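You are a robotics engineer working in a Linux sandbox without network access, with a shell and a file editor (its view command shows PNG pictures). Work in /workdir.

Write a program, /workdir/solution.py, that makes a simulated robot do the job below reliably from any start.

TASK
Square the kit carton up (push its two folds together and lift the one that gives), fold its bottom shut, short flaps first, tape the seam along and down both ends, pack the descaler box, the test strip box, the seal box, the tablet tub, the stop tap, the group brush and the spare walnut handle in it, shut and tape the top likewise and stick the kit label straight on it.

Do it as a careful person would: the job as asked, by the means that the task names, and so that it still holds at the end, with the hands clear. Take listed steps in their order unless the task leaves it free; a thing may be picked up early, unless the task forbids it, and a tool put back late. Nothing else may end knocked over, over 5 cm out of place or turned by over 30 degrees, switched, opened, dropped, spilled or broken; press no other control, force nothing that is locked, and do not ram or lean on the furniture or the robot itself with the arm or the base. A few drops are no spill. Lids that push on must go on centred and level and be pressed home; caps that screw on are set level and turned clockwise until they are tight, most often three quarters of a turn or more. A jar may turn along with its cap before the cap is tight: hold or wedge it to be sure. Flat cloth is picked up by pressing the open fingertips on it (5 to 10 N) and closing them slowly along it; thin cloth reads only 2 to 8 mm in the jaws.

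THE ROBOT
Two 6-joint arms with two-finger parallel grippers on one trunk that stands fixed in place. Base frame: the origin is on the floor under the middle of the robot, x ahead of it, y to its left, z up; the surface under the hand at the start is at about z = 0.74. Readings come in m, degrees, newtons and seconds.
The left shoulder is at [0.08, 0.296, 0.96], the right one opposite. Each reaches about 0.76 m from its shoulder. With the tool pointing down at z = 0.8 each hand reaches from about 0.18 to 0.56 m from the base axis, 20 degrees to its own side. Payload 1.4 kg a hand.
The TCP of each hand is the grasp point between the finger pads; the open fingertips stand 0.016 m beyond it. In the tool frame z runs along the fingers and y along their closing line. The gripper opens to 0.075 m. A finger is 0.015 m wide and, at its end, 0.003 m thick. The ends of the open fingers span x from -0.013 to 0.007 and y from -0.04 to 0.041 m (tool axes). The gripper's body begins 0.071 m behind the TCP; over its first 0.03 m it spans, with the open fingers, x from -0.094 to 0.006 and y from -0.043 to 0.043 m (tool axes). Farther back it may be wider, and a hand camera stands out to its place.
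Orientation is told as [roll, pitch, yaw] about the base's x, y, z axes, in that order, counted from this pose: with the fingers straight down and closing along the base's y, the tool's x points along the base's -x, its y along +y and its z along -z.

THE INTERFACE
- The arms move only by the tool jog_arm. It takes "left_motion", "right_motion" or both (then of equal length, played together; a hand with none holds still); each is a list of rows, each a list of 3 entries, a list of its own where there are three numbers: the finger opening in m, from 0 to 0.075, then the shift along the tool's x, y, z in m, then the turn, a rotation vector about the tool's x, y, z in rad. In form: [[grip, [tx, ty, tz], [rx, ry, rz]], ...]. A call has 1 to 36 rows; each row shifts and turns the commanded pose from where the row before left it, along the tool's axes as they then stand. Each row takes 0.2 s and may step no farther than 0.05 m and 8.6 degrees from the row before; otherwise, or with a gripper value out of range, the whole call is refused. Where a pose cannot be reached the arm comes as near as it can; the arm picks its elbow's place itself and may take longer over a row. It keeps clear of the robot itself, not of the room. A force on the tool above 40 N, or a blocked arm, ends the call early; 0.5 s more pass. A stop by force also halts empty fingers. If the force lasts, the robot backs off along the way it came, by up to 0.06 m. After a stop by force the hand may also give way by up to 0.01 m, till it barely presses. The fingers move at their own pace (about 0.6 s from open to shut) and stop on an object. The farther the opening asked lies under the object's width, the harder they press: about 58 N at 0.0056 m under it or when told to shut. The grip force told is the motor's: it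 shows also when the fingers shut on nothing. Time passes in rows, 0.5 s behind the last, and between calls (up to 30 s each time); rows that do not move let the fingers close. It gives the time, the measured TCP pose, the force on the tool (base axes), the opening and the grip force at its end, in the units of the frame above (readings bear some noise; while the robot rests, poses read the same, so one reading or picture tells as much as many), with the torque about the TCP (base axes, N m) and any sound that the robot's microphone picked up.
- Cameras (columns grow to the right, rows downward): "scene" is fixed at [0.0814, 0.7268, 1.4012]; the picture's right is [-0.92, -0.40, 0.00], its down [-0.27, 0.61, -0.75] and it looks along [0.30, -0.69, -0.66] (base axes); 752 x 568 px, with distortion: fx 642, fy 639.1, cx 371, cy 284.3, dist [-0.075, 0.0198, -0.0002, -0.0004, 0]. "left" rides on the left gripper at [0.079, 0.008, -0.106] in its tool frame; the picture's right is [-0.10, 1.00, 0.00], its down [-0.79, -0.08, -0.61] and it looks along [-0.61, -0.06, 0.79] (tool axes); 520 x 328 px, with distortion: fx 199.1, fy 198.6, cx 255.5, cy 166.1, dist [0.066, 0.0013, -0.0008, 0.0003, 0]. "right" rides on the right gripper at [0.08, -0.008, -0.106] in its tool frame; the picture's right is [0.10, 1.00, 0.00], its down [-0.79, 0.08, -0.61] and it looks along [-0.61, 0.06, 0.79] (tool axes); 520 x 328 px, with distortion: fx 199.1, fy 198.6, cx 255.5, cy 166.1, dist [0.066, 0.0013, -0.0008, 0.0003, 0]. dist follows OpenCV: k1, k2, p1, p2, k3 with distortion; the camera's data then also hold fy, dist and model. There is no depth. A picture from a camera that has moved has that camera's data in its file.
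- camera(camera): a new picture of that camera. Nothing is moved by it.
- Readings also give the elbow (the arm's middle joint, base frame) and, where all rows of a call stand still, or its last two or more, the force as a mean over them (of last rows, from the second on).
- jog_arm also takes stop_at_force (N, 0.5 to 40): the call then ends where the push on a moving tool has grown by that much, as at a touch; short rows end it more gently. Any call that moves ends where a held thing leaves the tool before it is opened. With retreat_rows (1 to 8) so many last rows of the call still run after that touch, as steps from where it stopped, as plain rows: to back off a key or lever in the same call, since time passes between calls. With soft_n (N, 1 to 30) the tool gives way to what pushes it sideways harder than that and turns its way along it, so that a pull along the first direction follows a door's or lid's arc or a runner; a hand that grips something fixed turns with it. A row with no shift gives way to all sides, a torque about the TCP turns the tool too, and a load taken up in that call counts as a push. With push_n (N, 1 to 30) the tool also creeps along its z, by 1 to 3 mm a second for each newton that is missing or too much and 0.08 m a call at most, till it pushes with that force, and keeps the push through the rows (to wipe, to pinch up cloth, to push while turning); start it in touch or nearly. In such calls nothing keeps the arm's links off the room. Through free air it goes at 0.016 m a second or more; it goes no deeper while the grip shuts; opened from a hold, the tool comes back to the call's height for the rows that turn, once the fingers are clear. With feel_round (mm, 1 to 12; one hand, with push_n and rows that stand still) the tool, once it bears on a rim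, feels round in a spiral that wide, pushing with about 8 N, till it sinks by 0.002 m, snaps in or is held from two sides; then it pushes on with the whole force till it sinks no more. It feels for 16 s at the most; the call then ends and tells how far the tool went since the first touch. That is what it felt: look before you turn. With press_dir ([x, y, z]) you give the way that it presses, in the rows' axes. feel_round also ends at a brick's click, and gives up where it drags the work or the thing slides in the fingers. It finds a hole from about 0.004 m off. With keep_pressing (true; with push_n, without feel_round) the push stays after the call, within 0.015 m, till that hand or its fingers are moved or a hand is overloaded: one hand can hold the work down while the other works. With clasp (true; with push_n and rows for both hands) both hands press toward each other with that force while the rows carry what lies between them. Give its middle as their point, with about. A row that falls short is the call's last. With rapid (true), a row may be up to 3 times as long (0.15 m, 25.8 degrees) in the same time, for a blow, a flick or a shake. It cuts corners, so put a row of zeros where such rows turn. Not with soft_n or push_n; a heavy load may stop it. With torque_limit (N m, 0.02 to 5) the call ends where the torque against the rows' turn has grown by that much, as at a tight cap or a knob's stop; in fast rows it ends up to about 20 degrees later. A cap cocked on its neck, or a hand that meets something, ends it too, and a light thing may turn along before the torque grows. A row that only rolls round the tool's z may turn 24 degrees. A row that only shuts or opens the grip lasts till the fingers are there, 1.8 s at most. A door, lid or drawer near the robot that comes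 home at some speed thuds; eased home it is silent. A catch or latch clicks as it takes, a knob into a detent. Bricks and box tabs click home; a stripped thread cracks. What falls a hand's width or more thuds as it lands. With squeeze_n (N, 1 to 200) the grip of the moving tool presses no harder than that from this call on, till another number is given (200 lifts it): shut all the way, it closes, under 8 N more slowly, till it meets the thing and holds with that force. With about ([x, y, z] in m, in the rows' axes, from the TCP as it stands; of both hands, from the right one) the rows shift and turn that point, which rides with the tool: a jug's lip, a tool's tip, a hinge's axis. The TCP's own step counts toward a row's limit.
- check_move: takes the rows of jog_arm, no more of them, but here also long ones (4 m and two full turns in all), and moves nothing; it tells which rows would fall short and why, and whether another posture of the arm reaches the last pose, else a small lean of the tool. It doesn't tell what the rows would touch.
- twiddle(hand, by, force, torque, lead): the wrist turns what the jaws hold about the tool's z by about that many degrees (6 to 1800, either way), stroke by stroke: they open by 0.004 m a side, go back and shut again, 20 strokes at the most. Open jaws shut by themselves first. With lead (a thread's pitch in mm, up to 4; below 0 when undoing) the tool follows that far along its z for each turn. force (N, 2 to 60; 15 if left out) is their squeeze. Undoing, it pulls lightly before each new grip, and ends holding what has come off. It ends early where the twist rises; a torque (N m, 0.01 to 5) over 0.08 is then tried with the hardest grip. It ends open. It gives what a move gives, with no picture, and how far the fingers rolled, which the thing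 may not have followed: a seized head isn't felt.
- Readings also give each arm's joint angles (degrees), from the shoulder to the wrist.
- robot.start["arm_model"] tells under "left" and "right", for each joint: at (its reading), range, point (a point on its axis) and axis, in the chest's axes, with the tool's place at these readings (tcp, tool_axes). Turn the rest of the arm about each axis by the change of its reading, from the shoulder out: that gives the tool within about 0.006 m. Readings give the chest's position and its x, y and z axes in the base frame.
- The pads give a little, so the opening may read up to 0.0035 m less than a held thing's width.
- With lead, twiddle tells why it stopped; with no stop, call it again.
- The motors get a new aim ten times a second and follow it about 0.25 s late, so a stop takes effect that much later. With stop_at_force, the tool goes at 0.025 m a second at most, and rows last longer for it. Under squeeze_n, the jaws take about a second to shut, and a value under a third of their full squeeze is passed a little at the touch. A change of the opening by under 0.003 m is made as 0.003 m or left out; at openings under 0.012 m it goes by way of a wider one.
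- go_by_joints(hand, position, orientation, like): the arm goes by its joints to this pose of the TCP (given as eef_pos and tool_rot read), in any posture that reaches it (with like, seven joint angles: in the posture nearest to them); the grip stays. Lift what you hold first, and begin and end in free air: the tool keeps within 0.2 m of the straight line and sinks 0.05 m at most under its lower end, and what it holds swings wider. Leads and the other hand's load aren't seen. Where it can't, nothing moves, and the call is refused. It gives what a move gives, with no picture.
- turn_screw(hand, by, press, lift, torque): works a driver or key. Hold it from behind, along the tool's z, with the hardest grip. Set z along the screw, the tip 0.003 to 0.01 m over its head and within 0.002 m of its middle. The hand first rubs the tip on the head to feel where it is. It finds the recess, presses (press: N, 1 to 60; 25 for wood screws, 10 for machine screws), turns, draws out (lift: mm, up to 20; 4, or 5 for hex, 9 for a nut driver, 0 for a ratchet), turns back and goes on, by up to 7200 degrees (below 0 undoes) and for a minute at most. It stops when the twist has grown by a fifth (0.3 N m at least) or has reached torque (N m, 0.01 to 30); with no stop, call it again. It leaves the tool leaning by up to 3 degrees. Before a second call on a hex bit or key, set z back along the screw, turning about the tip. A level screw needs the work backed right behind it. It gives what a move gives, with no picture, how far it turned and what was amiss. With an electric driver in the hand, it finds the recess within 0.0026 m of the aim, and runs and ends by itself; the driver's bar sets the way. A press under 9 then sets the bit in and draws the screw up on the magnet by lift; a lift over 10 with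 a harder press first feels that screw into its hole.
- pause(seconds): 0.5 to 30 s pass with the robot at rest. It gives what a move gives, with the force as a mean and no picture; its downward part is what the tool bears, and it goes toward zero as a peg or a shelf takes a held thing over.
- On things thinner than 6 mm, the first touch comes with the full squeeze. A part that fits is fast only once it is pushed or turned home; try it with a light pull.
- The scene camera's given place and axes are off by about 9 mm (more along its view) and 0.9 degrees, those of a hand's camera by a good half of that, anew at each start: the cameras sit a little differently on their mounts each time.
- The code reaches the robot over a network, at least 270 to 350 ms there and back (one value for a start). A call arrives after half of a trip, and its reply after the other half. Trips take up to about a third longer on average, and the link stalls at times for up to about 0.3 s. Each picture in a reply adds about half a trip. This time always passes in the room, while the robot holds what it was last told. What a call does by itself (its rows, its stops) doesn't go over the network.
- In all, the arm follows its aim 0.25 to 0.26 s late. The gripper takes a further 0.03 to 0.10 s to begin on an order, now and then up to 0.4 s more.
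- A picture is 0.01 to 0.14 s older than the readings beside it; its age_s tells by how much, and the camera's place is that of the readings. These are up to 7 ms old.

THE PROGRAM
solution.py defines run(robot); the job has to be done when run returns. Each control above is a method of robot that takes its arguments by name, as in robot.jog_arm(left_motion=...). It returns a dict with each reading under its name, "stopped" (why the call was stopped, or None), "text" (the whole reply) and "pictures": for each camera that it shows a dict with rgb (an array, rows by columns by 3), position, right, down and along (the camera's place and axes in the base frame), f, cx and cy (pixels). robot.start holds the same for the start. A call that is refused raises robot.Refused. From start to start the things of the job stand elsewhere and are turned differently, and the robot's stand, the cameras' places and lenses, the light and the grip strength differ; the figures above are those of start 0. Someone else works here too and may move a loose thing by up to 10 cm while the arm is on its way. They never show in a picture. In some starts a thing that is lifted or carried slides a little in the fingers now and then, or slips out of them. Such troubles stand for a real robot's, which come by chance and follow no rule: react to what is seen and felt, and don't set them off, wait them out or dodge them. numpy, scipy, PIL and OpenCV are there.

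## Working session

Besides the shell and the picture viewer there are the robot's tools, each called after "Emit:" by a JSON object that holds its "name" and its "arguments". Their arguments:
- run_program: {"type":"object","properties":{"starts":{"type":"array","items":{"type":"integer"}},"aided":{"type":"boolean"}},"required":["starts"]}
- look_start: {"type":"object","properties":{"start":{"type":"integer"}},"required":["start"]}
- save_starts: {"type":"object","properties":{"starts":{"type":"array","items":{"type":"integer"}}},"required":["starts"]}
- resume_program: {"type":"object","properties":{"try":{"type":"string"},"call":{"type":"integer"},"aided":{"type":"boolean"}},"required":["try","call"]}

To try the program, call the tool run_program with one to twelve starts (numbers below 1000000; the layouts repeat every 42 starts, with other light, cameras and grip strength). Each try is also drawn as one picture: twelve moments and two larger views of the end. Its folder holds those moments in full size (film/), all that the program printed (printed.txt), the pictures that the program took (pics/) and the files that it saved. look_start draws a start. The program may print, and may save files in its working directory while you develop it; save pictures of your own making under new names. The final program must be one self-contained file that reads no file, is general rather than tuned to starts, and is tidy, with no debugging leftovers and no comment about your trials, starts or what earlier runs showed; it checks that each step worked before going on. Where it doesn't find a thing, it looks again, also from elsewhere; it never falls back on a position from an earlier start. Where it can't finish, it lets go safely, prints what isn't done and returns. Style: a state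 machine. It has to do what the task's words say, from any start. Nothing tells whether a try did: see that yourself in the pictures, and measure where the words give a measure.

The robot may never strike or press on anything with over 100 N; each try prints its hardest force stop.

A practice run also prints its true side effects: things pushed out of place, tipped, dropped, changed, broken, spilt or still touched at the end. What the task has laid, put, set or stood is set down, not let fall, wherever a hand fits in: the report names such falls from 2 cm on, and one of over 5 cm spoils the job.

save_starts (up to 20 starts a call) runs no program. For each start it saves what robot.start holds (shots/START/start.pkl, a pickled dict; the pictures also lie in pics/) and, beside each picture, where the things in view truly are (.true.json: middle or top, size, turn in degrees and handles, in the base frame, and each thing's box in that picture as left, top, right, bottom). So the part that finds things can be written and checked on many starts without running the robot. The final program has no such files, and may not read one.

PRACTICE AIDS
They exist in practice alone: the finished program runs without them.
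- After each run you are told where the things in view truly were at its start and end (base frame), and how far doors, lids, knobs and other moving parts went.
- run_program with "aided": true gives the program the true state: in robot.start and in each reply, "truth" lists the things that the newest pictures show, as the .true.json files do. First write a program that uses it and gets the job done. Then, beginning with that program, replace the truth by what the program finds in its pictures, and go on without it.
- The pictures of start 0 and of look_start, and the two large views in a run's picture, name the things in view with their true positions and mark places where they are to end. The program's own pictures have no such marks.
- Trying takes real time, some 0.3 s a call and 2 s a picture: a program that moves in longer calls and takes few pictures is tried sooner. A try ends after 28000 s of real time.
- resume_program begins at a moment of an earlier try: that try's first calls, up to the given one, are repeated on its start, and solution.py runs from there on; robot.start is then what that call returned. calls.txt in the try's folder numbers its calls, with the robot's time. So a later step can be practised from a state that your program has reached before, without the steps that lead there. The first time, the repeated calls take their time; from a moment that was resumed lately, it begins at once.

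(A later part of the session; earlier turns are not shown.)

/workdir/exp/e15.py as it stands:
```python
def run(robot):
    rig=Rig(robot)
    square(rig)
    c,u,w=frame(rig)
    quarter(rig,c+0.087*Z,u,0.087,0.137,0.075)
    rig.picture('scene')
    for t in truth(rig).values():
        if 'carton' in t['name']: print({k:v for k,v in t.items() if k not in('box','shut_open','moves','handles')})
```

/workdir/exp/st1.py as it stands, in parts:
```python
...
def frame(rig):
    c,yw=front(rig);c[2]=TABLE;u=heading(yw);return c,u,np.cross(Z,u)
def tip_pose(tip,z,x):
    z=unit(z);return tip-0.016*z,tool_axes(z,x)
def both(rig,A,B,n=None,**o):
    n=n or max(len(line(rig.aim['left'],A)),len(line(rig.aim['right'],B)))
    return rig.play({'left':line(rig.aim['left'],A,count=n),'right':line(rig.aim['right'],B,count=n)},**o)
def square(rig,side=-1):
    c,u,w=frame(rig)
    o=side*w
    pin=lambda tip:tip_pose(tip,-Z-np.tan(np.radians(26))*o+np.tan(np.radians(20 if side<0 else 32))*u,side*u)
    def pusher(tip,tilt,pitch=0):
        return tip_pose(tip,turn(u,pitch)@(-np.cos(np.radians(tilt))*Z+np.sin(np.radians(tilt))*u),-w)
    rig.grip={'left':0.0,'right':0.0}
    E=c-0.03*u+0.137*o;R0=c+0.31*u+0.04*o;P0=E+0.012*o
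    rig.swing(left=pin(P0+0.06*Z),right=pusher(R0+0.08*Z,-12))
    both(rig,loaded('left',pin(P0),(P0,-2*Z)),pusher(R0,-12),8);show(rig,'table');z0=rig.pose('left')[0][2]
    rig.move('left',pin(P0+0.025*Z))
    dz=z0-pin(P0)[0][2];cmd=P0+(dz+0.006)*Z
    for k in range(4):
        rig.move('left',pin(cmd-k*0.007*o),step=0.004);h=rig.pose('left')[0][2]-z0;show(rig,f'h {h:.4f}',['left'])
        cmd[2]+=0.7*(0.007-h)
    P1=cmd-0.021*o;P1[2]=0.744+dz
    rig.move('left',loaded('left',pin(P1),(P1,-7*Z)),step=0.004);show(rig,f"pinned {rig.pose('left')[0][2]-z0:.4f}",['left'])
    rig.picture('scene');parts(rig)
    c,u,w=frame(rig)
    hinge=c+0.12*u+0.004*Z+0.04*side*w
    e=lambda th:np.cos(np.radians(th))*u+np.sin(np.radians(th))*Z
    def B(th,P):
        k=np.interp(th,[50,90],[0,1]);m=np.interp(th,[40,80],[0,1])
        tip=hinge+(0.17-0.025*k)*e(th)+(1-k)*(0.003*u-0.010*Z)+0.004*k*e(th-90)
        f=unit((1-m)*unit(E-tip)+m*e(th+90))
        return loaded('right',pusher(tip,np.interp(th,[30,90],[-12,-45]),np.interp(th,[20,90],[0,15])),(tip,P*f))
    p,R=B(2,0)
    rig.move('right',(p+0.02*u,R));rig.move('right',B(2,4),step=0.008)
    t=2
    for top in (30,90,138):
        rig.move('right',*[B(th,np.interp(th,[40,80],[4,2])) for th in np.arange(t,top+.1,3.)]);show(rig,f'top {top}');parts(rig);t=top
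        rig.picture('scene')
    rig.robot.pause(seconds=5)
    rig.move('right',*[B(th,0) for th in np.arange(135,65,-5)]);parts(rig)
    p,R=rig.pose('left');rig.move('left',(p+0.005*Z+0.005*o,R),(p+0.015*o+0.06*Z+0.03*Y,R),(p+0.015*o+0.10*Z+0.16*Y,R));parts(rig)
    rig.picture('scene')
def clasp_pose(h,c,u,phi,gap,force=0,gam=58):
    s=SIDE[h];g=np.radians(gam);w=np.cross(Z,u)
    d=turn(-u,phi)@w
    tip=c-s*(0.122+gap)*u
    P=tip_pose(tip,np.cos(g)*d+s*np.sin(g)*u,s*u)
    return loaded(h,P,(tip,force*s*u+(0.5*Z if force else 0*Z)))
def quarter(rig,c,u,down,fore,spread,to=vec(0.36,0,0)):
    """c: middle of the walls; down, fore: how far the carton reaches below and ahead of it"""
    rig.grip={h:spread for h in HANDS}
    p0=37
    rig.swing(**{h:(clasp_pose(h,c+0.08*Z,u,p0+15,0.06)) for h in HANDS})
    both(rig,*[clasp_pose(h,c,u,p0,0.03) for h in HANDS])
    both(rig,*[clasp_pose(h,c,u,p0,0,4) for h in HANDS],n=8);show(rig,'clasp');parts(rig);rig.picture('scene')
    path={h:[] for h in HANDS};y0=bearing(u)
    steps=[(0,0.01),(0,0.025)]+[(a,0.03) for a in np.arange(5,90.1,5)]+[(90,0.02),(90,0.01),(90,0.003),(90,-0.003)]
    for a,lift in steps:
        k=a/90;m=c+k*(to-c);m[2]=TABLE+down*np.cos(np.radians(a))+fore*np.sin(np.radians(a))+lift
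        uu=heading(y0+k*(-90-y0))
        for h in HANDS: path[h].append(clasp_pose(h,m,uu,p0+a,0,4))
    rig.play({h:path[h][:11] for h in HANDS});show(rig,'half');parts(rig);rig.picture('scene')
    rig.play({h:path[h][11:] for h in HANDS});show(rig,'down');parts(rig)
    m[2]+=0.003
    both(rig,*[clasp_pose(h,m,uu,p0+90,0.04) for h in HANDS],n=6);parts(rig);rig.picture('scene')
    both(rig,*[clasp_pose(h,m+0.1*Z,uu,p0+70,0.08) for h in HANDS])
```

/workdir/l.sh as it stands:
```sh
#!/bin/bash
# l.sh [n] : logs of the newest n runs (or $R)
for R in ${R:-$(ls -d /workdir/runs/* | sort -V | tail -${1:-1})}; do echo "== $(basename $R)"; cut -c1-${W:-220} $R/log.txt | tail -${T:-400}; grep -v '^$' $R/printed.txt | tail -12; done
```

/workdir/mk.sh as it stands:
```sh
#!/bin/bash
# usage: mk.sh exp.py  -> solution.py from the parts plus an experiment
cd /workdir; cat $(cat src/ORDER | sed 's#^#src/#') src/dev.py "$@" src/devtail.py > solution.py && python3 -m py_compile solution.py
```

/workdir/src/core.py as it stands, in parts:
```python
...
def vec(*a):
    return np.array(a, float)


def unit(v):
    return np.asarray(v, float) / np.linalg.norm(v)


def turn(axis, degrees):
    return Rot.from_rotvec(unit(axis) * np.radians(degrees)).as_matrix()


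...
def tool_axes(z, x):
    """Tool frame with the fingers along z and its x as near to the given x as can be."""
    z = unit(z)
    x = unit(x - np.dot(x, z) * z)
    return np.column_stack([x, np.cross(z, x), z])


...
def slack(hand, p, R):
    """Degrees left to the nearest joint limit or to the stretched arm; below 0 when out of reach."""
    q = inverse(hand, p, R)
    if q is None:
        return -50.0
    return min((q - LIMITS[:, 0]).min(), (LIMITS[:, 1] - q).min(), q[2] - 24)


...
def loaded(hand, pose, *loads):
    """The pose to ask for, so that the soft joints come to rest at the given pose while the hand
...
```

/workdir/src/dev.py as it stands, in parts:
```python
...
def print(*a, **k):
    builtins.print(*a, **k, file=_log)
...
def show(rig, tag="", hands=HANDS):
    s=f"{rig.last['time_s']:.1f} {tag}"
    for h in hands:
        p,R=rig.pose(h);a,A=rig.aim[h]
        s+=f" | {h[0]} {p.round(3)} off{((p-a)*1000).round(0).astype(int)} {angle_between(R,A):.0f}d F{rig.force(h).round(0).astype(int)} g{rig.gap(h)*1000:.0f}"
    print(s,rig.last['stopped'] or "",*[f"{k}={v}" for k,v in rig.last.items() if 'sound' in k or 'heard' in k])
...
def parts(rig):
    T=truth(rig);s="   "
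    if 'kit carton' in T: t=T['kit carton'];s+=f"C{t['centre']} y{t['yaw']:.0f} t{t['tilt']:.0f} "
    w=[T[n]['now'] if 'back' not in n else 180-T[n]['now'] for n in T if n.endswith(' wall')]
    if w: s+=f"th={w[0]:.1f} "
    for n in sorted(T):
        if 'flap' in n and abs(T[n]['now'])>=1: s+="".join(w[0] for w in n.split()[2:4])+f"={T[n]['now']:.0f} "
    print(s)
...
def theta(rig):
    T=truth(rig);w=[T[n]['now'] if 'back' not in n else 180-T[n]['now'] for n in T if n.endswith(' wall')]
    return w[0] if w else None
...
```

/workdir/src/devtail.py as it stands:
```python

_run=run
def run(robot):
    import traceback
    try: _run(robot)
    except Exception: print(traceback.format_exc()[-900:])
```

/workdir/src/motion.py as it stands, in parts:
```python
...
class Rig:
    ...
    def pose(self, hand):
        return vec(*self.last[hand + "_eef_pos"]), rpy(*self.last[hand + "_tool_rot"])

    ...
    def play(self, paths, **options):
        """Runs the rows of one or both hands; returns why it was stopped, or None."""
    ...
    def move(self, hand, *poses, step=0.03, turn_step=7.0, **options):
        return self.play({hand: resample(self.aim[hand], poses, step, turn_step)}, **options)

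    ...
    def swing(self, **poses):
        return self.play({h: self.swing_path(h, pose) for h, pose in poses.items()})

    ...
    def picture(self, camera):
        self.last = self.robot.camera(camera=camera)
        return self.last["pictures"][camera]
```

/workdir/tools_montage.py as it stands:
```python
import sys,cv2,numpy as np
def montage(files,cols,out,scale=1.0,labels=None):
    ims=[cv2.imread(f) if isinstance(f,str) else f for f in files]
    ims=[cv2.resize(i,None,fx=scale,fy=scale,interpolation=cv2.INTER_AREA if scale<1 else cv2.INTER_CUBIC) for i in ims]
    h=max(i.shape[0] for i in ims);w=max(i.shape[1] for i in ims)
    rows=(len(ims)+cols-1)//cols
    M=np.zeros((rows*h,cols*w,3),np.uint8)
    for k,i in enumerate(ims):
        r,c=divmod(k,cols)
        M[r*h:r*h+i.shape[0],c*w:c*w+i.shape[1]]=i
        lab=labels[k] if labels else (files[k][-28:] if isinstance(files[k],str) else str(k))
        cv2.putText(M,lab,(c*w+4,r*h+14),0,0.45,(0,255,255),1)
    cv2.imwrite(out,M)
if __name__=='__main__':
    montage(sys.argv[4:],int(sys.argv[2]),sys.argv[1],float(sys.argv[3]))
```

```bash
cd /workdir && ./l.sh; python3 crop.py a 4 1 0.38 0 0.85 0.3 '*scene'
```

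```text
== 023_start14
5.9 table | l [0.255 0.014 0.764] off[ 1 -1 16] 2d F[-5  2 17] g0 | r [ 0.376 -0.339  0.758] off[ 1 -1  3] 0d F[-1  0  2] g0 
8.7 h 0.0073 | l [0.26  0.011 0.771] off[1 1 1] 0d F[0 0 0] g0 
10.0 h 0.0058 | l [0.266 0.012 0.77 ] off[-1  2  0] 0d F[-1  1  0] g0 
11.3 h 0.0077 | l [0.273 0.01  0.772] off[-1  0  1] 0d F[-1  2  0] g0 
12.6 h 0.0066 | l [0.279 0.01  0.77 ] off[-1  0  0] 0d F[-2  2  1] g0 
15.5 pinned 0.0025 | l [0.275 0.012 0.766] off[ 14 -20  19] 6d F[-1  1  8] g0 
   C[0.42, -0.026, 0.742] y-92 t0 th=2.0 
22.0 top 30 | l [0.276 0.014 0.766] off[ 14 -17  19] 5d F[-1  1  8] g0 | r [ 0.368 -0.3    0.828] off[ 10 -17  -5] 4d F[ 5 -4 -1] g0 
   C[0.421, -0.022, 0.742] y-91 t0 th=26.3 
27.7 top 90 | l [0.274 0.016 0.764] off[ 12 -16  16] 5d F[-1  0  7] g0 | r [ 0.372 -0.156  0.904] off[ 1 -1  0] 0d F[0 0 2] g0 
   C[0.438, 0.065, 0.742] y-95 t0 th=10.3 
32.6 top 138 | l [0.274 0.016 0.764] off[ 12 -16  16] 5d F[-1  0  7] g0 | r [ 0.372 -0.051  0.852] off[-1  0  1] 0d F[-1  0  1] g0 
   C[0.438, 0.065, 0.742] y-95 t0 th=10.3 
   C[0.438, 0.065, 0.742] y-95 t0 th=10.3 
   C[0.438, 0.065, 0.742] y-95 t0 th=10.3 
55.7 clasp | l [0.436 0.193 0.837] off[0 1 1] 0d F[ 1  2 -3] g75 | r [ 0.416 -0.062  0.843] off[ 1 -1  4] 1d F[-1  0  2] g75 
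   C[0.434, 0.085, 0.746] y-92 t2 th=2.0 
59.4 half | l [0.401 0.162 0.943] off[0 1 1] 0d F[-2 -1  1] g75 | r [ 0.388 -0.095  0.942] off[-1  1 -1] 0d F[-4  2  0] g75 
   C[0.434, 0.085, 0.742] y-92 t0 th=2.0 
63.6 down | l [0.366 0.131 0.888] off[0 2 2] 0d F[-1  0  1] g75 | r [ 0.366 -0.13   0.887] off[0 0 1] 0d F[-2  0  1] g75 
   C[0.434, 0.085, 0.742] y-92 t0 th=2.0 
   C[0.434, 0.085, 0.742] y-92 t0 th=2.0 
!! reach left 3 4 0.3 [0.362 0.216 0.985] [-14.0939  26.7781 100.6827  87.6861  38.2985  67.9297]
!! reach right 3 4 0.3 [ 0.362 -0.216  0.985] [-14.0939  26.7781 100.6827  87.6861  38.2985  67.9297]
{'name': 'kit carton', 'centre': [0.434, 0.085, 0.742], 'size': [0.24, 0.101, 0.004], 'yaw': -92.0, 'tilt': 0, 'foot_top_z': [0.74, 0.744]}
{'name': 'kit carton inside', 'top': [0.389, 0.086, 0.829], 'size': [0.228, 0.158], 'yaw': -92.0}
{'name': 'kit carton left bottom flap', 'centre': [0.345, 0.123, 0.748], 'axis': [-0.03, -1.0, 0.04], 'pivot': [0.388, 0.121, 0.749], 'now': 0.3}
{'name': 'kit carton left wall', 'centre': [0.435, 0.12, 0.749], 'axis': [-1.0, 0.03, 0.0], 'pivot': [0.432, 0.035, 0.75], 'now': 2.0}
{'name': 'kit carton back wall', 'centre': [0.429, -0.085, 0.752], 'axis': [-1.0, 0.03, 0.0], 'pivot': [0.425, -0.205, 0.75], 'now': 178.0}
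{'name': 'kit carton back bottom flap', 'centre': [0.335, -0.082, 0.752], 'axis': [-0.03, -1.0, 0.0], 'pivot': [0.378, -0.083, 0.752], 'now': 0.1}
{'name': 'kit carton front bottom flap', 'centre': [0.34, 0.088, 0.742], 'axis': [0.03, 1.0, 0.0], 'pivot': [0.383, 0.086, 0.742], 'now': 0.0}
{'name': 'kit carton left top flap', 'centre': [0.525, 0.117, 0.749], 'axis': [0.03, 1.0, -0.04], 'pivot': [0.481, 0.119, 0.749], 'now': 0.1}
```

View /workdir/tmp/a.png

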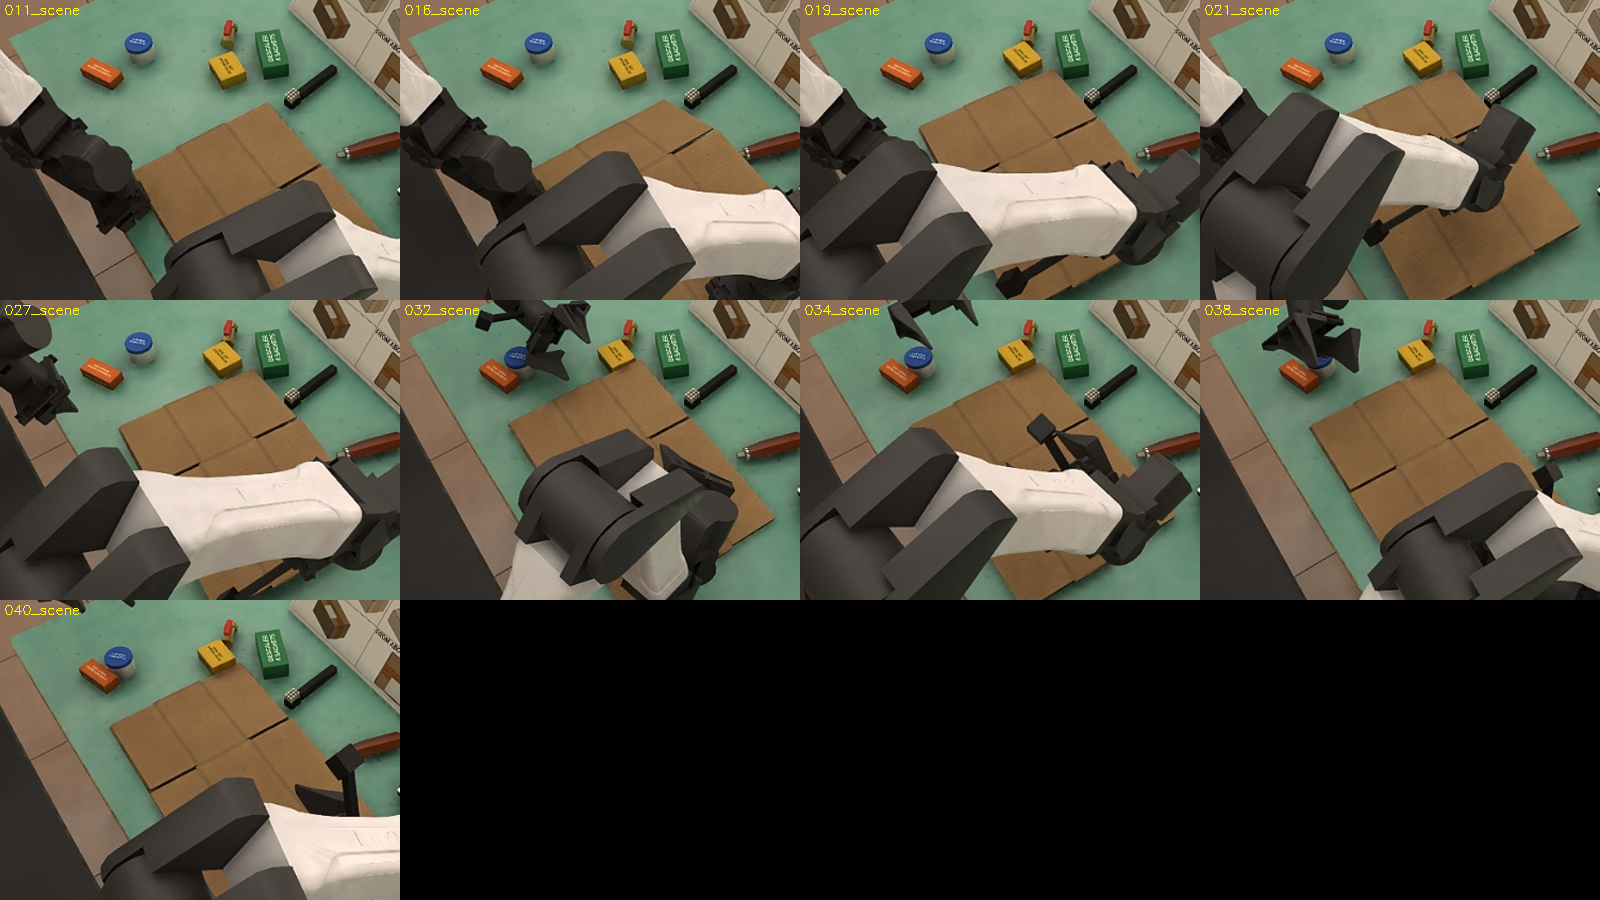

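```bash
cd /workdir
cat > tmp/pinr.py <<'E'
exec(open('/workdir/src/core.py').read())
u=-Y;w=X
def pin(tip,away,left,roll=0):
    z=unit(-Z-np.tan(np.radians(away))*w+np.tan(np.radians(left))*u)
    return tip-0.016*z,turn(z,roll)@tool_axes(z,-w)
for cy in (-0.06,-0.02,0.02):
  for away in (4,8):
    for left in (0,15,25,35):
      print(cy,away,left,[[int(slack('left',*pin(vec(cx+0.149,cy+0.03,0.74+h),away,left))) for h in (0,0.04)] for cx in (0.32,0.34,0.36,0.38)])
def fork(tip,p,g=0.075):
    a=np.radians(p);z=-np.cos(a)*u-np.sin(a)*Z;up=-np.sin(a)*u+np.cos(a)*Z
    return tip+g/2*up-0.016*z,tool_axes(z,-w)
for cx in (0.32,0.36,0.40):
  for cy in (-0.06,0.02):
    print(cx,cy,[int(slack('right',*fork(vec(cx,cy-0.12,0.744)+0.15*(np.cos(np.radians(t))*u+np.sin(np.radians(t))*Z),p))) for t,p in ((2,62),(15,50),(50,50),(90,45),(135,67))])
E
python3 tmp/pinr.py
```

```text
-0.06 4 0 [[-50, -50], [-50, -50], [-50, -50], [-50, -50]]
-0.06 4 15 [[-50, -50], [-50, -50], [-50, -50], [-50, -50]]
-0.06 4 25 [[20, 17], [-6, -50], [-50, -50], [-50, -50]]
-0.06 4 35 [[33, 33], [21, 19], [-6, -50], [-50, -50]]
-0.06 8 0 [[-50, -50], [-50, -50], [-50, -50], [-50, -50]]
-0.06 8 15 [[-50, -50], [-50, -50], [-50, -50], [-50, -50]]
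-0.06 8 25 [[2, -4], [-50, -50], [-50, -50], [-50, -50]]
-0.06 8 35 [[24, 23], [4, 2], [-50, -50], [-50, -50]]
-0.02 4 0 [[-50, -50], [-50, -50], [-50, -50], [-50, -50]]
-0.02 4 15 [[17, 13], [-50, -50], [-50, -50], [-50, -50]]
-0.02 4 25 [[31, 29], [17, 15], [-50, -50], [-50, -50]]
-0.02 4 35 [[41, 40], [30, 29], [14, 13], [-50, -50]]
-0.02 8 0 [[-50, -50], [-50, -50], [-50, -50], [-50, -50]]
-0.02 8 15 [[-50, -50], [-50, -50], [-50, -50], [-50, -50]]
-0.02 8 25 [[20, 18], [-50, -50], [-50, -50], [-50, -50]]
-0.02 8 35 [[32, 31], [18, 17], [-50, -50], [-50, -50]]
0.02 4 0 [[0, -50], [-50, -50], [-50, -50], [-50, -50]]
0.02 4 15 [[29, 25], [14, 10], [-50, -50], [-50, -50]]
0.02 4 25 [[39, 35], [27, 25], [10, 6], [-50, -50]]
0.02 4 35 [[45, 43], [35, 34], [22, 21], [-1, -9]]
0.02 8 0 [[-50, -50], [-50, -50], [-50, -50], [-50, -50]]
0.02 8 15 [[17, 13], [-50, -50], [-50, -50], [-50, -50]]
0.02 8 25 [[29, 26], [14, 11], [-50, -50], [-50, -50]]
0.02 8 35 [[38, 35], [26, 25], [7, 4], [-50, -50]]
0.32 -0.06 [51, 37, 29, 37, 48]
0.32 0.02 [48, 48, 42, 45, 47]
0.36 -0.06 [47, 34, 27, 34, 44]
0.36 0.02 [56, 47, 39, 45, 42]
0.4 -0.06 [42, 29, 23, 31, 38]
0.4 0.02 [51, 42, 35, 42, 35]
```

```bash
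cd /workdir && python3 - <<'E'
s=open('exp/st1.py').read()
a=s.index('def square(');b=s.index('def clasp_pose')
s=s[:a]+'''def square(rig,side=-1):
    c,u,w=frame(rig)
    o=side*w
    if side<0: pin=lambda tip:tip_pose(tip,-Z-np.tan(np.radians(26))*o+np.tan(np.radians(15))*u,-u)
    else: pin=lambda tip:tip_pose(tip,-Z-np.tan(np.radians(6))*o+np.tan(np.radians(30))*u,-w)
    G=0.066
    def fork(tip,p):
        a=np.radians(p);z=-np.cos(a)*u-np.sin(a)*Z;up=-np.sin(a)*u+np.cos(a)*Z
        return tip_pose(tip+G/2*up,z,-w)
    rig.grip={'left':0.0,'right':G}
    E=c-0.02*u+0.137*o;R0=c+0.305*u+0.035*o;P0=E+0.012*o
    rig.swing(left=pin(P0+0.05*Z),right=fork(R0+0.06*Z,62))
    both(rig,loaded('left',pin(P0),(P0,-2*Z)),fork(R0-0.002*Z,62),8);show(rig,'table');z0=rig.pose('left')[0][2]
    rig.move('left',pin(P0+0.025*Z))
    dz=z0-pin(P0)[0][2];cmd=P0+(dz+0.006)*Z
    for k in range(4):
        rig.move('left',pin(cmd-k*0.007*o),step=0.004);h=rig.pose('left')[0][2]-z0;show(rig,f'h {h:.4f}',['left'])
        cmd[2]+=0.7*(0.007-h)
    P1=cmd-0.021*o;P1[2]=0.744+dz
    rig.move('left',loaded('left',pin(P1),(P1,-7*Z)),step=0.004);show(rig,f"pinned {rig.pose('left')[0][2]-z0:.4f}",['left'])
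    rig.picture('scene');parts(rig)
    c,u,w=frame(rig);o=side*w
    e=lambda th:np.cos(np.radians(th))*u+np.sin(np.radians(th))*Z
    def B(th,H,V=0.0):
        hinge=c+0.12*u+0.004*Z+0.035*o
        p=np.interp(th,[2,15,55,90,135],[62,50,50,45,67])
        fold=hinge+0.17*e(th)+0.004*e(min(th,p)-90)
        if th<p: tip=fold-np.interp(th,[2,20],[0.007,0.025])*e(p)
        else: tip=hinge+0.004*e(th-90)+np.interp(th,[50,90,135],[0.145,0.129,0.137])*e(th)
        return loaded('right',fork(tip,p),(tip,-H*u+V*Z))
    rig.move('right',B(2,2.5),step=0.008);show(rig,'touch',['right'])
    rig.move('right',*[B(th,np.interp(th,[10,25],[2.5,0.5]),0.7) for th in np.arange(2,26.1,1.5)]);show(rig,'25');parts(rig);rig.picture('scene')
    stop=lambda tip:tip_pose(tip,-np.cos(np.radians(35))*Z+np.sin(np.radians(35))*u,-w)
    p,R=rig.pose('left');S=c-0.12*u+0.035*o+0.001*Z
    rig.move('left',(p+0.003*Z,R),(p+0.04*Z+0.005*o,R),step=0.015);parts(rig)
    rig.move('left',(p+0.04*Z+0.005*o-0.14*u,R))
    rig.move('left',stop(S-0.025*u+0.05*Z),stop(S-0.025*u));show(rig,'by fold');parts(rig)
    rig.move('left',loaded('left',stop(S),(S,-2*Z+0.5*u)),step=0.008);show(rig,'stop');parts(rig);rig.picture('scene')
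    t=26
    for top in (50,70,92):
        rig.move('right',*[B(th,np.interp(th,[26,60],[2,1]),np.interp(th,[75,92],[0,-3])) for th in np.arange(t,top+.1,2.)]);show(rig,f'top {top}');parts(rig);t=top
    rig.picture('scene')
    rig.move('left',stop(S-0.04*u+0.04*Z),stop(S-0.14*u+0.14*Z));parts(rig)
    for top in (116,137):
        rig.move('right',*[B(th,0.7,-3) for th in np.arange(t,top+.1,3.)]);show(rig,f'top {top}');parts(rig);t=top
    rig.picture('scene')
    rig.robot.pause(seconds=5)
    rig.move('right',*[B(th,0,np.interp(th,[100,130],[3,0])) for th in np.arange(135,84,-5)]);parts(rig)
    p,R=rig.aim['right'];rig.move('right',(p+0.05*u+0.05*Z,R));parts(rig)
    rig.picture('scene')
'''+s[b:]
s=s.replace("p0+70,0.08","p0+45,0.06")
open('exp/st1.py','w').write(s)
E
./mk.sh exp/st1.py exp/e15.py
```

```text
(no output)
```

Emit:
{"name": "run_program", "arguments": {"starts": [14], "aided": true}}

```text
start 14: the program ran to its end; ended at 23 s after 12 calls; force stops 0; side effects: wk carton right is still touched; wk carton front bottom is still touched; picture: runs/024_start14/film.png
truly, at the start (base frame, m): kit carton middle [0.415, -0.025, 0.742], turned -90.0 degrees; descaler box middle [0.626, 0.173, 0.757], turned 66.0 degrees; kit carton inside top [0.37, -0.025, 0.828], turned -90.0 degrees; test strip box middle [0.344, 0.323, 0.751], turned -66.0 degrees; seal box middle [0.538, 0.19, 0.753], turned -97.0 degrees; tablet tub middle [0.43, 0.33, 0.759], turned 130.0 degrees; stop tap middle [0.59, 0.268, 0.758], turned 49.0 degrees; group brush middle [0.644, 0.07, 0.755], turned -170.0 degrees; spare walnut handle middle [0.637, -0.099, 0.754], turned 162.0 degrees; kit label middle [0.645, -0.25, 0.815], turned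 -90.0 degrees; kit carton back bottom flap middle [0.321, -0.195, 0.752], turned to 0.0 degrees (shut 90.0, open 0.0); kit carton front bottom flap middle [0.321, -0.025, 0.742], turned to 0.0 degrees (shut 90.0, open 0.0); kit carton left bottom flap middle [0.325, 0.01, 0.749], turned to 0.0 degrees (shut 90.0, open 0.0); kit carton right bottom flap middle [0.325, -0.23, 0.745], turned to -0.0 degrees (shut 90.0, open 0.0); kit carton back wall middle [0.415, -0.195, 0.752], turned to 178.0 degrees (shut 90.0, open 0.0); kit carton left wall middle [0.415, 0.01, 0.749], turned to 2.0 degrees (shut 90.0, open 0.0)
truly, at the end (base frame, m): kit carton middle [0.422, -0.017, 0.742], turned -90.0 degrees; descaler box middle [0.626, 0.173, 0.757], turned 66.0 degrees; kit carton inside top [0.377, -0.017, 0.829], turned -90.0 degrees; test strip box middle [0.344, 0.323, 0.751], turned -66.0 degrees; seal box middle [0.538, 0.19, 0.753], turned -97.0 degrees; tablet tub middle [0.43, 0.33, 0.759], turned 130.0 degrees; stop tap middle [0.59, 0.268, 0.758], turned 49.0 degrees; group brush middle [0.644, 0.07, 0.755], turned -170.0 degrees; spare walnut handle middle [0.637, -0.099, 0.754], turned 162.0 degrees; kit label middle [0.645, -0.25, 0.815], turned -90.0 degrees; kit carton left bottom flap middle [0.332, 0.024, 0.774], turned to 0.0 degrees (shut 90.0, open 0.0); kit carton front bottom flap middle [0.328, -0.017, 0.742], turned to -0.0 degrees (shut 90.0, open 0.0); kit carton right wall middle [0.422, -0.218, 0.77], turned to 19.4 degrees (shut 90.0, open 0.0); kit carton right bottom flap middle [0.332, -0.218, 0.77], turned to -0.0 degrees (shut 90.0, open 0.0); kit carton back wall middle [0.422, -0.177, 0.802], turned to 160.6 degrees (shut 90.0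, open 0.0); kit carton back bottom flap middle [0.328, -0.177, 0.802], turned to 0.0 degrees (shut 90.0, open 0.0)
truly, parts that move: kit carton back bottom flap turns from 90 (shut) to 0 (open) degrees: 0 at the start, 0 to 0 on the way, 0 at the end; kit carton front bottom flap turns from 90 (shut) to 0 (open) degrees: 0 at the start, 0 to 0 on the way, -0 at the end; kit carton left bottom flap turns from 90 (shut) to 0 (open) degrees: 0 at the start, 0 to 0 on the way, 0 at the end; kit carton right bottom flap turns from 90 (shut) to 0 (open) degrees: -0 at the start, -0 to -0 on the way, -0 at the end; kit carton back wall turns from 90 (shut) to 0 (open) degrees: 178 at the start, 160.6 to 178 on the way, 160.6 at the end; kit carton left wall turns from 90 (shut) to 0 (open) degrees: 2 at the start, 2 to 19.4 on the way, 19.4 at the end; kit carton right wall turns from 90 (shut) to 0 (open) degrees: 2 at the start, 2 to 19.4 on the way, 19.4 at the end; kit carton back top flap turns from 90 (shut) to 0 (open) degrees: 0 at the start, 0 to 0 on the way, 0 at the end
```

```bash
cd /workdir && ./l.sh; python3 crop.py a 5 0.9 0.38 0 0.85 0.3 '*scene'
```

```text
== 024_start14
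5.9 table | l [0.256 0.002 0.764] off[ 1 -1 15] 1d F[-4  3 12] g0 | r [ 0.381 -0.309  0.77 ] off[1 0 2] 0d F[0 0 2] g66 
8.7 h 0.0092 | l [ 0.261 -0.001  0.773] off[2 0 3] 1d F[0 0 0] g0 
10.0 h 0.0054 | l [0.266 0.002 0.769] off[0 3 1] 1d F[0 1 0] g0 
11.3 h 0.0063 | l [ 0.272 -0.     0.77 ] off[-1  1  1] 1d F[0 1 1] g0 
12.6 h 0.0072 | l [0.279 0.001 0.771] off[-1  2  1] 1d F[-1  1  1] g0 
15.3 pinned 0.0024 | l [0.275 0.002 0.766] off[ 12 -15  18] 5d F[-1  0  7] g0 
   C[0.42, -0.026, 0.742] y-92 t0 th=2.0 
17.6 touch | r [ 0.38  -0.292  0.77 ] off[  5 -13  -3] 2d F[ 1 -4  0] g66 
21.9 25 | l [0.275 0.006 0.765] off[ 12 -11  17] 4d F[-2  0  8] g0 | r [ 0.384 -0.28   0.822] off[  8 -15 -10] 5d F[ 4 -4 -2] g66 
   C[0.422, -0.017, 0.743] y-90 t0 th=19.1 
Traceback (most recent call last):
  File "solution.py", line 378, in run
    try: _run(robot)
         ~~~~^^^^^^^
  File "solution.py", line 368, in run
    square(rig)
    ~~~~~~^^^^^
  File "solution.py", line 325, in square
    p,R=rig.pose('left');S=c-0.12*u+0.035*o+0.001*Z
        ~~~~~~~~^^^^^^^^
  File "solution.py", line 177, in pose
    return vec(*self.last[hand + "_eef_pos"]), rpy(*self.last[hand + "_tool_rot"])
                ~~~~~~~~~^^^^^^^^^^^^^^^^^^^
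KeyError: 'left_eef_pos'
```

View /workdir/tmp/a.png

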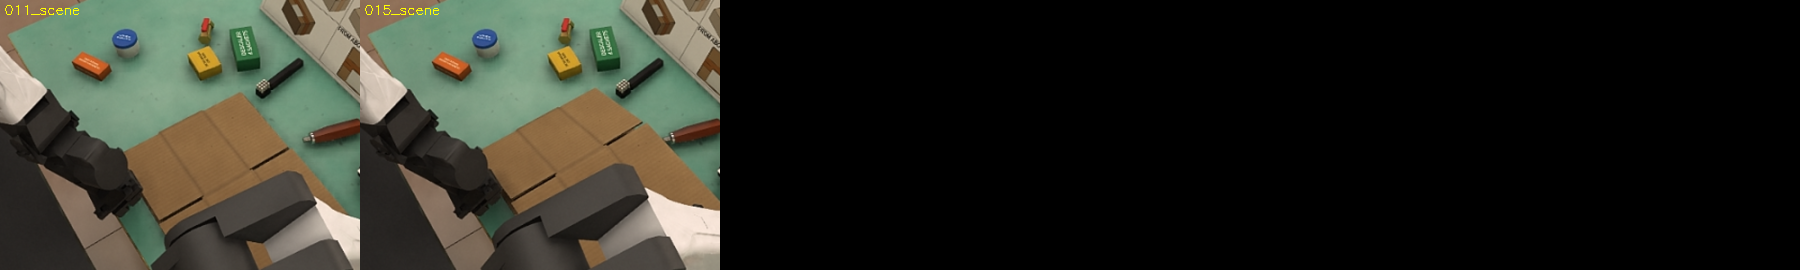

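```bash
cd /workdir && python3 - <<'E'
s=open('src/motion.py').read()
s=s.replace('''        self.last = self.robot.camera(camera=camera)
        return self.last["pictures"][camera]''','''        self.last = {**self.last, **self.robot.camera(camera=camera)}
        return self.last["pictures"][camera]''')
open('src/motion.py','w').write(s)
s=open('exp/st1.py').read()
s=s.replace("np.interp(th,[2,20],[0.007,0.025])","0.008").replace("[0.145,0.129,0.137]","[0.160,0.129,0.137]").replace("np.interp(th,[50,90,135],[0.160","np.interp(th,[60,90,135],[0.160")
open('exp/st1.py','w').write(s)
E
./mk.sh exp/st1.py exp/e15.py
```

```text
(no output)
```

Emit:
{"name": "run_program", "arguments": {"starts": [14], "aided": true}}

```text
start 14: the program ran to its end; ended at 82 s after 40 calls; force stops 0; side effects: none; picture: runs/025_start14/film.png
truly, at the start (base frame, m): kit carton middle [0.415, -0.025, 0.742], turned -90.0 degrees; descaler box middle [0.626, 0.173, 0.757], turned 66.0 degrees; kit carton inside top [0.37, -0.025, 0.828], turned -90.0 degrees; test strip box middle [0.344, 0.323, 0.751], turned -66.0 degrees; seal box middle [0.538, 0.19, 0.753], turned -97.0 degrees; tablet tub middle [0.43, 0.33, 0.759], turned 130.0 degrees; stop tap middle [0.59, 0.268, 0.758], turned 49.0 degrees; group brush middle [0.644, 0.07, 0.755], turned -170.0 degrees; spare walnut handle middle [0.637, -0.099, 0.754], turned 162.0 degrees; kit label middle [0.645, -0.25, 0.815], turned -90.0 degrees; kit carton back bottom flap middle [0.321, -0.195, 0.752], turned to 0.0 degrees (shut 90.0, open 0.0); kit carton front bottom flap middle [0.321, -0.025, 0.742], turned to 0.0 degrees (shut 90.0, open 0.0); kit carton left bottom flap middle [0.325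, 0.01, 0.749], turned to 0.0 degrees (shut 90.0, open 0.0); kit carton right bottom flap middle [0.325, -0.23, 0.745], turned to -0.0 degrees (shut 90.0, open 0.0); kit carton back wall middle [0.415, -0.195, 0.752], turned to 178.0 degrees (shut 90.0, open 0.0); kit carton left wall middle [0.415, 0.01, 0.749], turned to 2.0 degrees (shut 90.0, open 0.0)
truly, at the end (base frame, m): kit carton middle [0.426, 0.128, 0.742], turned -88.0 degrees; descaler box middle [0.626, 0.173, 0.757], turned 66.0 degrees; kit carton inside top [0.381, 0.126, 0.829], turned -88.0 degrees; test strip box middle [0.344, 0.323, 0.751], turned -66.0 degrees; seal box middle [0.538, 0.279, 0.753], turned -88.0 degrees; tablet tub middle [0.441, 0.309, 0.76], turned 140.0 degrees; stop tap middle [0.591, 0.269, 0.758], turned 48.0 degrees; group brush middle [0.644, 0.07, 0.755], turned -170.0 degrees; spare walnut handle middle [0.637, -0.099, 0.754], turned 162.0 degrees; kit label middle [0.645, -0.25, 0.815], turned -90.0 degrees; kit carton left bottom flap middle [0.335, 0.16, 0.748], turned to 0.3 degrees (shut 90.0, open 0.0); kit carton left wall middle [0.424, 0.163, 0.749], turned to 2.0 degrees (shut 90.0, open 0.0); kit carton front bottom flap middle [0.332, 0.124, 0.742], turned to -0.0 degrees (shut 90.0, open 0.0); kit carton right bottom flap middle [0.343, -0.08, 0.745], turned to 0.0 degrees (shut 90.0, open 0.0); kit carton right wall middle [0.433, -0.077, 0.745], turned to 2.0 degrees (shut 90.0, open 0.0); kit carton back bottom flap middle [0.338, -0.045, 0.751], turned to 0.3 degrees (shut 90.0, open 0.0)
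truly, parts that move: kit carton back bottom flap turns from 90 (shut) to 0 (open) degrees: 0 at the start, 0 to 0.4 on the way, 0.3 at the end; kit carton front bottom flap turns from 90 (shut) to 0 (open) degrees: 0 at the start, -0.2 to 0 on the way, -0 at the end; kit carton left bottom flap turns from 90 (shut) to 0 (open) degrees: 0 at the start, 0 to 0.4 on the way, 0.3 at the end; kit carton right bottom flap turns from 90 (shut) to 0 (open) degrees: -0 at the start, -0 to -0 on the way, 0 at the end; kit carton back wall turns from 90 (shut) to 0 (open) degrees: 178 at the start, 144.6 to 178 on the way, 178 at the end; kit carton left wall turns from 90 (shut) to 0 (open) degrees: 2 at the start, 2 to 35.4 on the way, 2 at the end; kit carton right wall turns from 90 (shut) to 0 (open) degrees: 2 at the start, 2 to 5 on the way, 2 at the end; kit carton back top flap turns from 90 (shut) to 0 (open) degrees: 0 at the start, 0 to 0.4 on the way, 0.3 at the end
```

```bash
cd /workdir && ./l.sh; python3 crop.py a 5 0.9 0.38 0 0.85 0.3 '*scene'
```

```text
== 025_start14
5.9 table | l [0.257 0.003 0.764] off[ 2 -1 15] 1d F[-4  2 13] g0 | r [ 0.38  -0.309  0.77 ] off[ 1 -1  3] 1d F[1 0 1] g66 
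8.7 h 0.0080 | l [ 0.26  -0.     0.772] off[1 1 2] 1d F[-2  3  2] g0 
10.0 h 0.0061 | l [0.265 0.002 0.77 ] off[-1  3  1] 1d F[-1  1  0] g0 
11.3 h 0.0075 | l [ 0.273 -0.     0.771] off[-1  1  2] 1d F[-1  2  0] g0 
12.6 h 0.0067 | l [0.278 0.001 0.77 ] off[-2  2  1] 1d F[-1  2  0] g0 
15.3 pinned 0.0023 | l [0.275 0.002 0.766] off[ 12 -15  18] 4d F[-1  0  7] g0 
   C[0.42, -0.026, 0.742] y-92 t0 th=2.0 
17.6 touch | r [ 0.378 -0.292  0.77 ] off[  4 -14  -2] 3d F[ 1 -4 -1] g66 
22.0 25 | l [0.275 0.004 0.766] off[ 12 -13  17] 4d F[-2 -1  7] g0 | r [ 0.378 -0.286  0.835] off[  2  -9 -10] 3d F[ 1 -2 -2] g66 
   C[0.421, -0.021, 0.753] y-91 t5 th=20.4 
   C[0.42, -0.014, 0.753] y-91 t5 th=10.4 
30.6 by fold | l [0.391 0.131 0.756] off[1 2 2] 1d F[-2  1  2] g0 | r [ 0.377 -0.282  0.837] off[ 1 -5 -8] 2d F[ 0  0 -1] g66 
   C[0.42, -0.013, 0.753] y-92 t5 th=10.4 
32.1 stop | l [0.388 0.111 0.752] off[1 5 4] 1d F[-1  3  2] g0 | r [ 0.377 -0.282  0.838] off[ 1 -5 -8] 2d F[ 0 -1 -2] g66 
   C[0.42, -0.013, 0.753] y-92 t5 th=10.4 
36.3 top 50 | l [0.388 0.112 0.752] off[1 5 3] 1d F[-1  1  1] g0 | r [ 0.376 -0.235  0.895] off[-1 -4 -4] 1d F[ 5 -2  0] g66 
   C[0.421, -0.008, 0.777] y-92 t17 th=10.6 
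39.4 top 70 | l [0.388 0.112 0.752] off[1 5 3] 1d F[0 0 1] g0 | r [ 0.379 -0.186  0.915] off[ 0 -3 -4] 1d F[-1 -1  0] g66 
   C[0.421, -0.003, 0.79] y-91 t24 th=10.6 
43.3 top 92 | l [0.389 0.115 0.752] off[1 8 3] 1d F[0 4 2] g0 | r [ 0.388 -0.161  0.904] off[  8 -28   4] 6d F[  0 -11   5] g67 
   C[0.423, -0.006, 0.771] y-90 t14 th=35.4 
   C[0.419, 0.045, 0.778] y-89 t17 th=20.1 
48.5 top 116 | l [0.384 0.168 0.785] off[1 1 0] 0d F[0 2 1] g0 | r [ 0.391 -0.09   0.895] off[  9 -18   6] 3d F[-6 -5  1] g66 
   C[0.428, 0.093, 0.788] y-91 t23 th=9.9 
51.0 top 137 | l [0.387 0.184 0.785] off[ 3 18  1] 3d F[0 8 5] g0 | r [ 0.402 -0.058  0.897] off[ 19 -34  37] 4d F[ -3 -19  11] g68 
   C[0.433, 0.124, 0.797] y-89 t28 th=2.0 
   C[0.428, 0.114, 0.792] y-90 t25 th=5.0 
   C[0.428, 0.108, 0.748] y-90 t3 th=3.3 
68.9 clasp | l [0.416 0.243 0.84 ] off[-1  7  4] 2d F[ 2  4 -2] g75 | r [ 0.414 -0.017  0.845] off[-1  1  5] 1d F[-1 -1  2] g75 
   C[0.426, 0.127, 0.745] y-88 t2 th=2.0 
72.7 half | l [0.39  0.187 0.946] off[0 4 3] 1d F[0 0 0] g75 | r [ 0.387 -0.073  0.941] off[-2  1 -3] 1d F[-1  0 -1] g75 
   C[0.426, 0.128, 0.742] y-88 t0 th=2.0 
76.7 down | l [0.367 0.135 0.891] off[1 5 5] 1d F[1 0 1] g75 | r [ 0.365 -0.128  0.889] off[0 1 3] 1d F[0 0 1] g75 
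   C[0.426, 0.128, 0.742] y-88 t0 th=2.0 
   C[0.426, 0.128, 0.742] y-88 t0 th=2.0 
{'name': 'kit carton', 'centre': [0.426, 0.128, 0.742], 'size': [0.24, 0.101, 0.004], 'yaw': -88.0, 'tilt': 0, 'foot_top_z': [0.74, 0.744]}
{'name': 'kit carton inside', 'top': [0.381, 0.126, 0.829], 'size': [0.228, 0.158], 'yaw': -88.0}
{'name': 'kit carton left bottom flap', 'centre': [0.335, 0.16, 0.748], 'axis': [0.04, -1.0, 0.04], 'pivot': [0.378, 0.161, 0.749], 'now': 0.3}
{'name': 'kit carton left wall', 'centre': [0.424, 0.163, 0.749], 'axis': [-1.0, -0.04, 0.0], 'pivot': [0.427, 0.078, 0.75], 'now': 2.0}
{'name': 'kit carton front bottom flap', 'centre': [0.332, 0.124, 0.742], 'axis': [-0.04, 1.0, 0.0], 'pivot': [0.375, 0.126, 0.742], 'now': -0.0}
{'name': 'kit carton back bottom flap', 'centre': [0.338, -0.045, 0.751], 'axis': [0.04, -1.0, 0.0], 'pivot': [0.381, -0.044, 0.752], 'now': 0.3}
{'name': 'kit carton back wall', 'centre': [0.432, -0.042, 0.752], 'axis': [-1.0, -0.04, 0.0], 'pivot': [0.436, -0.162, 0.75], 'now': 178.0}
{'name': 'kit carton left top flap', 'centre': [0.514, 0.166, 0.748], 'axis': [-0.04, 1.0, -0.04], 'pivot': [0.471, 0.164, 0.749], 'now': 0.2}
```

View /workdir/tmp/a.png

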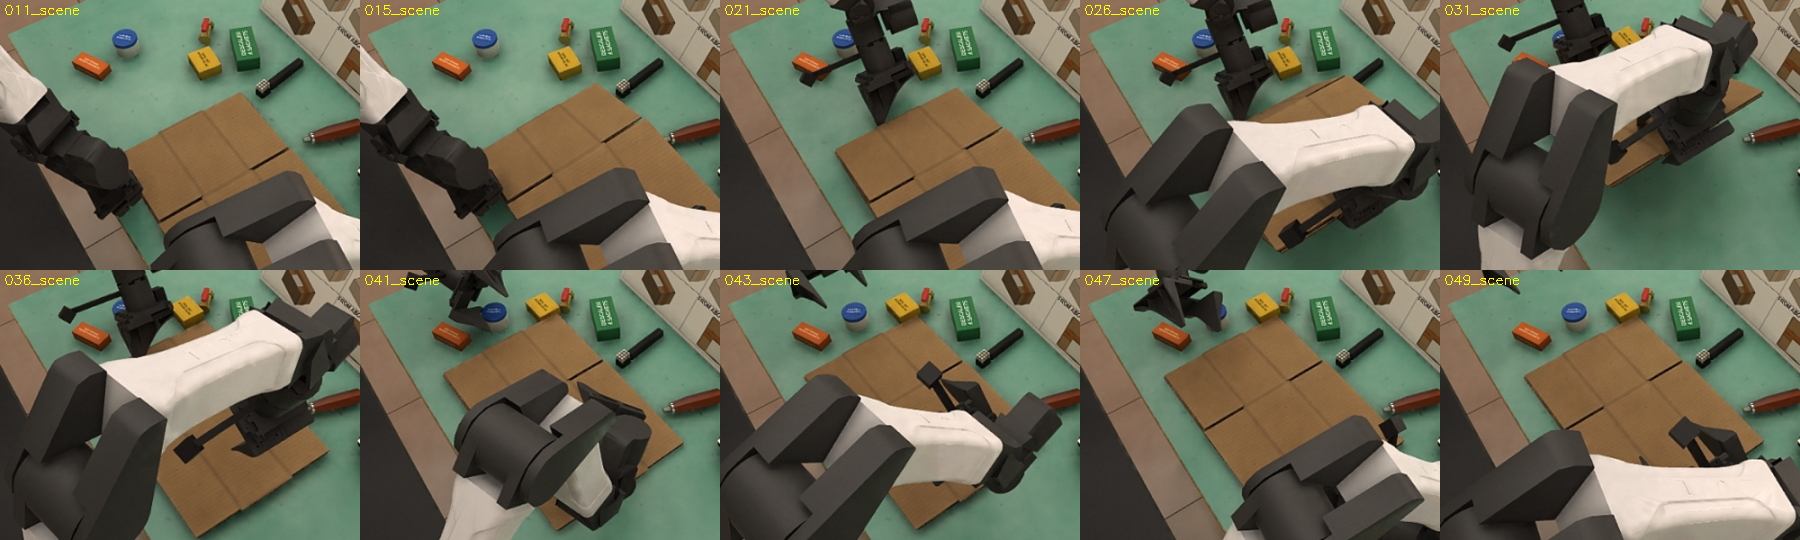

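```bash
cd /workdir
python3 - <<'E'
s=open('exp/st1.py').read()
s=s.replace("G=0.066","G=0.075")
a=s.index("    def B(th,H,V=0.0):");b=s.index('def clasp_pose')
s=s[:a]+'''    def B(th,H,V=0.0,p=66,d=None):
        hinge=c+0.12*u+0.004*Z+0.035*o
        if d is None: d=(G*np.cos(np.radians(p))-0.006)/np.sin(np.radians(min(th,p) if th>p else p)) if th<p else (G*np.cos(np.radians(p))-0.004)/np.sin(np.radians(th))
        k=max(th,p)
        tip=hinge+0.17*e(th)+0.004*e(th-90)-d*e(k)
        return loaded('right',fork(tip,p),(tip,-H*u+V*Z))
    rig.move('right',B(2,3,0,62,0.007),step=0.008);show(rig,'touch',['right'])
    rig.move('right',*[B(th,3.5,1,np.interp(th,[2,24],[62,55]),0.007) for th in np.arange(2,26.1,1.5)]);show(rig,'25');parts(rig)
    rig.move('right',B(24,1,0.7,55,0.007),step=0.004);show(rig,'ease');parts(rig)
    stop=lambda tip:tip_pose(tip,-np.cos(np.radians(33))*Z+np.sin(np.radians(33))*u,-w)
    p,R=rig.pose('left');S=c-0.12*u+0.035*o+0.001*Z
    rig.move('left',(p+0.003*Z,R),(p+0.04*Z+0.005*o,R),step=0.015);parts(rig)
    rig.move('left',(p+0.04*Z+0.005*o-0.14*u,R),stop(S-0.025*u+0.05*Z),stop(S-0.025*u));show(rig,'by fold');parts(rig)
    A=lambda H:loaded('left',stop(S),(S,-2*Z+H*u))
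    both(rig,A(3),B(24,3,0,66,0.010),6);show(rig,'stop');parts(rig);rig.picture('scene')
    for H in (8,11):
        both(rig,A(H),B(24,H,-0.1*H,66,0.012),5);show(rig,f'H{H}');parts(rig)
    t=24
    Hs=lambda th:np.interp(th,[24,45,60,90,110,135],[10,7,5.5,3.5,2,1])
    Vs=lambda th:np.interp(th,[24,45,60,90,100,120,135],[-1,-2,-2.5,-4,-6,-5,-4])
    for top in (40,60,80,100):
        T=np.arange(t,top+.1,2.)
        rig.play({'left':[A(Hs(th)) for th in T],'right':[B(th,Hs(th),Vs(th),66,np.interp(th,[24,50],[0.012,0.027]) if th<50 else None) for th in T]});show(rig,f'top {top}');parts(rig);t=top
    rig.picture('scene')
    rig.move('left',stop(S-0.04*u+0.04*Z),stop(S-0.14*u+0.14*Z));parts(rig)
    for top in (118,136):
        rig.move('right',*[B(th,Hs(th),Vs(th)) for th in np.arange(t,top+.1,3.)]);show(rig,f'top {top}');parts(rig);t=top
    rig.picture('scene')
    rig.robot.pause(seconds=5)
    rig.move('right',*[B(th,0,np.interp(th,[95,130],[3,-2])) for th in np.arange(135,84,-5)]);parts(rig)
    p,R=rig.aim['right'];rig.move('right',(p+0.05*u+0.05*Z,R));parts(rig)
    rig.picture('scene')
'''+s[b:]
open('exp/st1.py','w').write(s)
s=open('exp/e15.py').read()
s=s.replace("    c,u,w=frame(rig)\n","    if theta(rig)<60: return\n    c,u,w=frame(rig)\n")
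open('exp/e15.py','w').write(s)
E
./mk.sh exp/st1.py exp/e15.py
```

```text
(no output)
```

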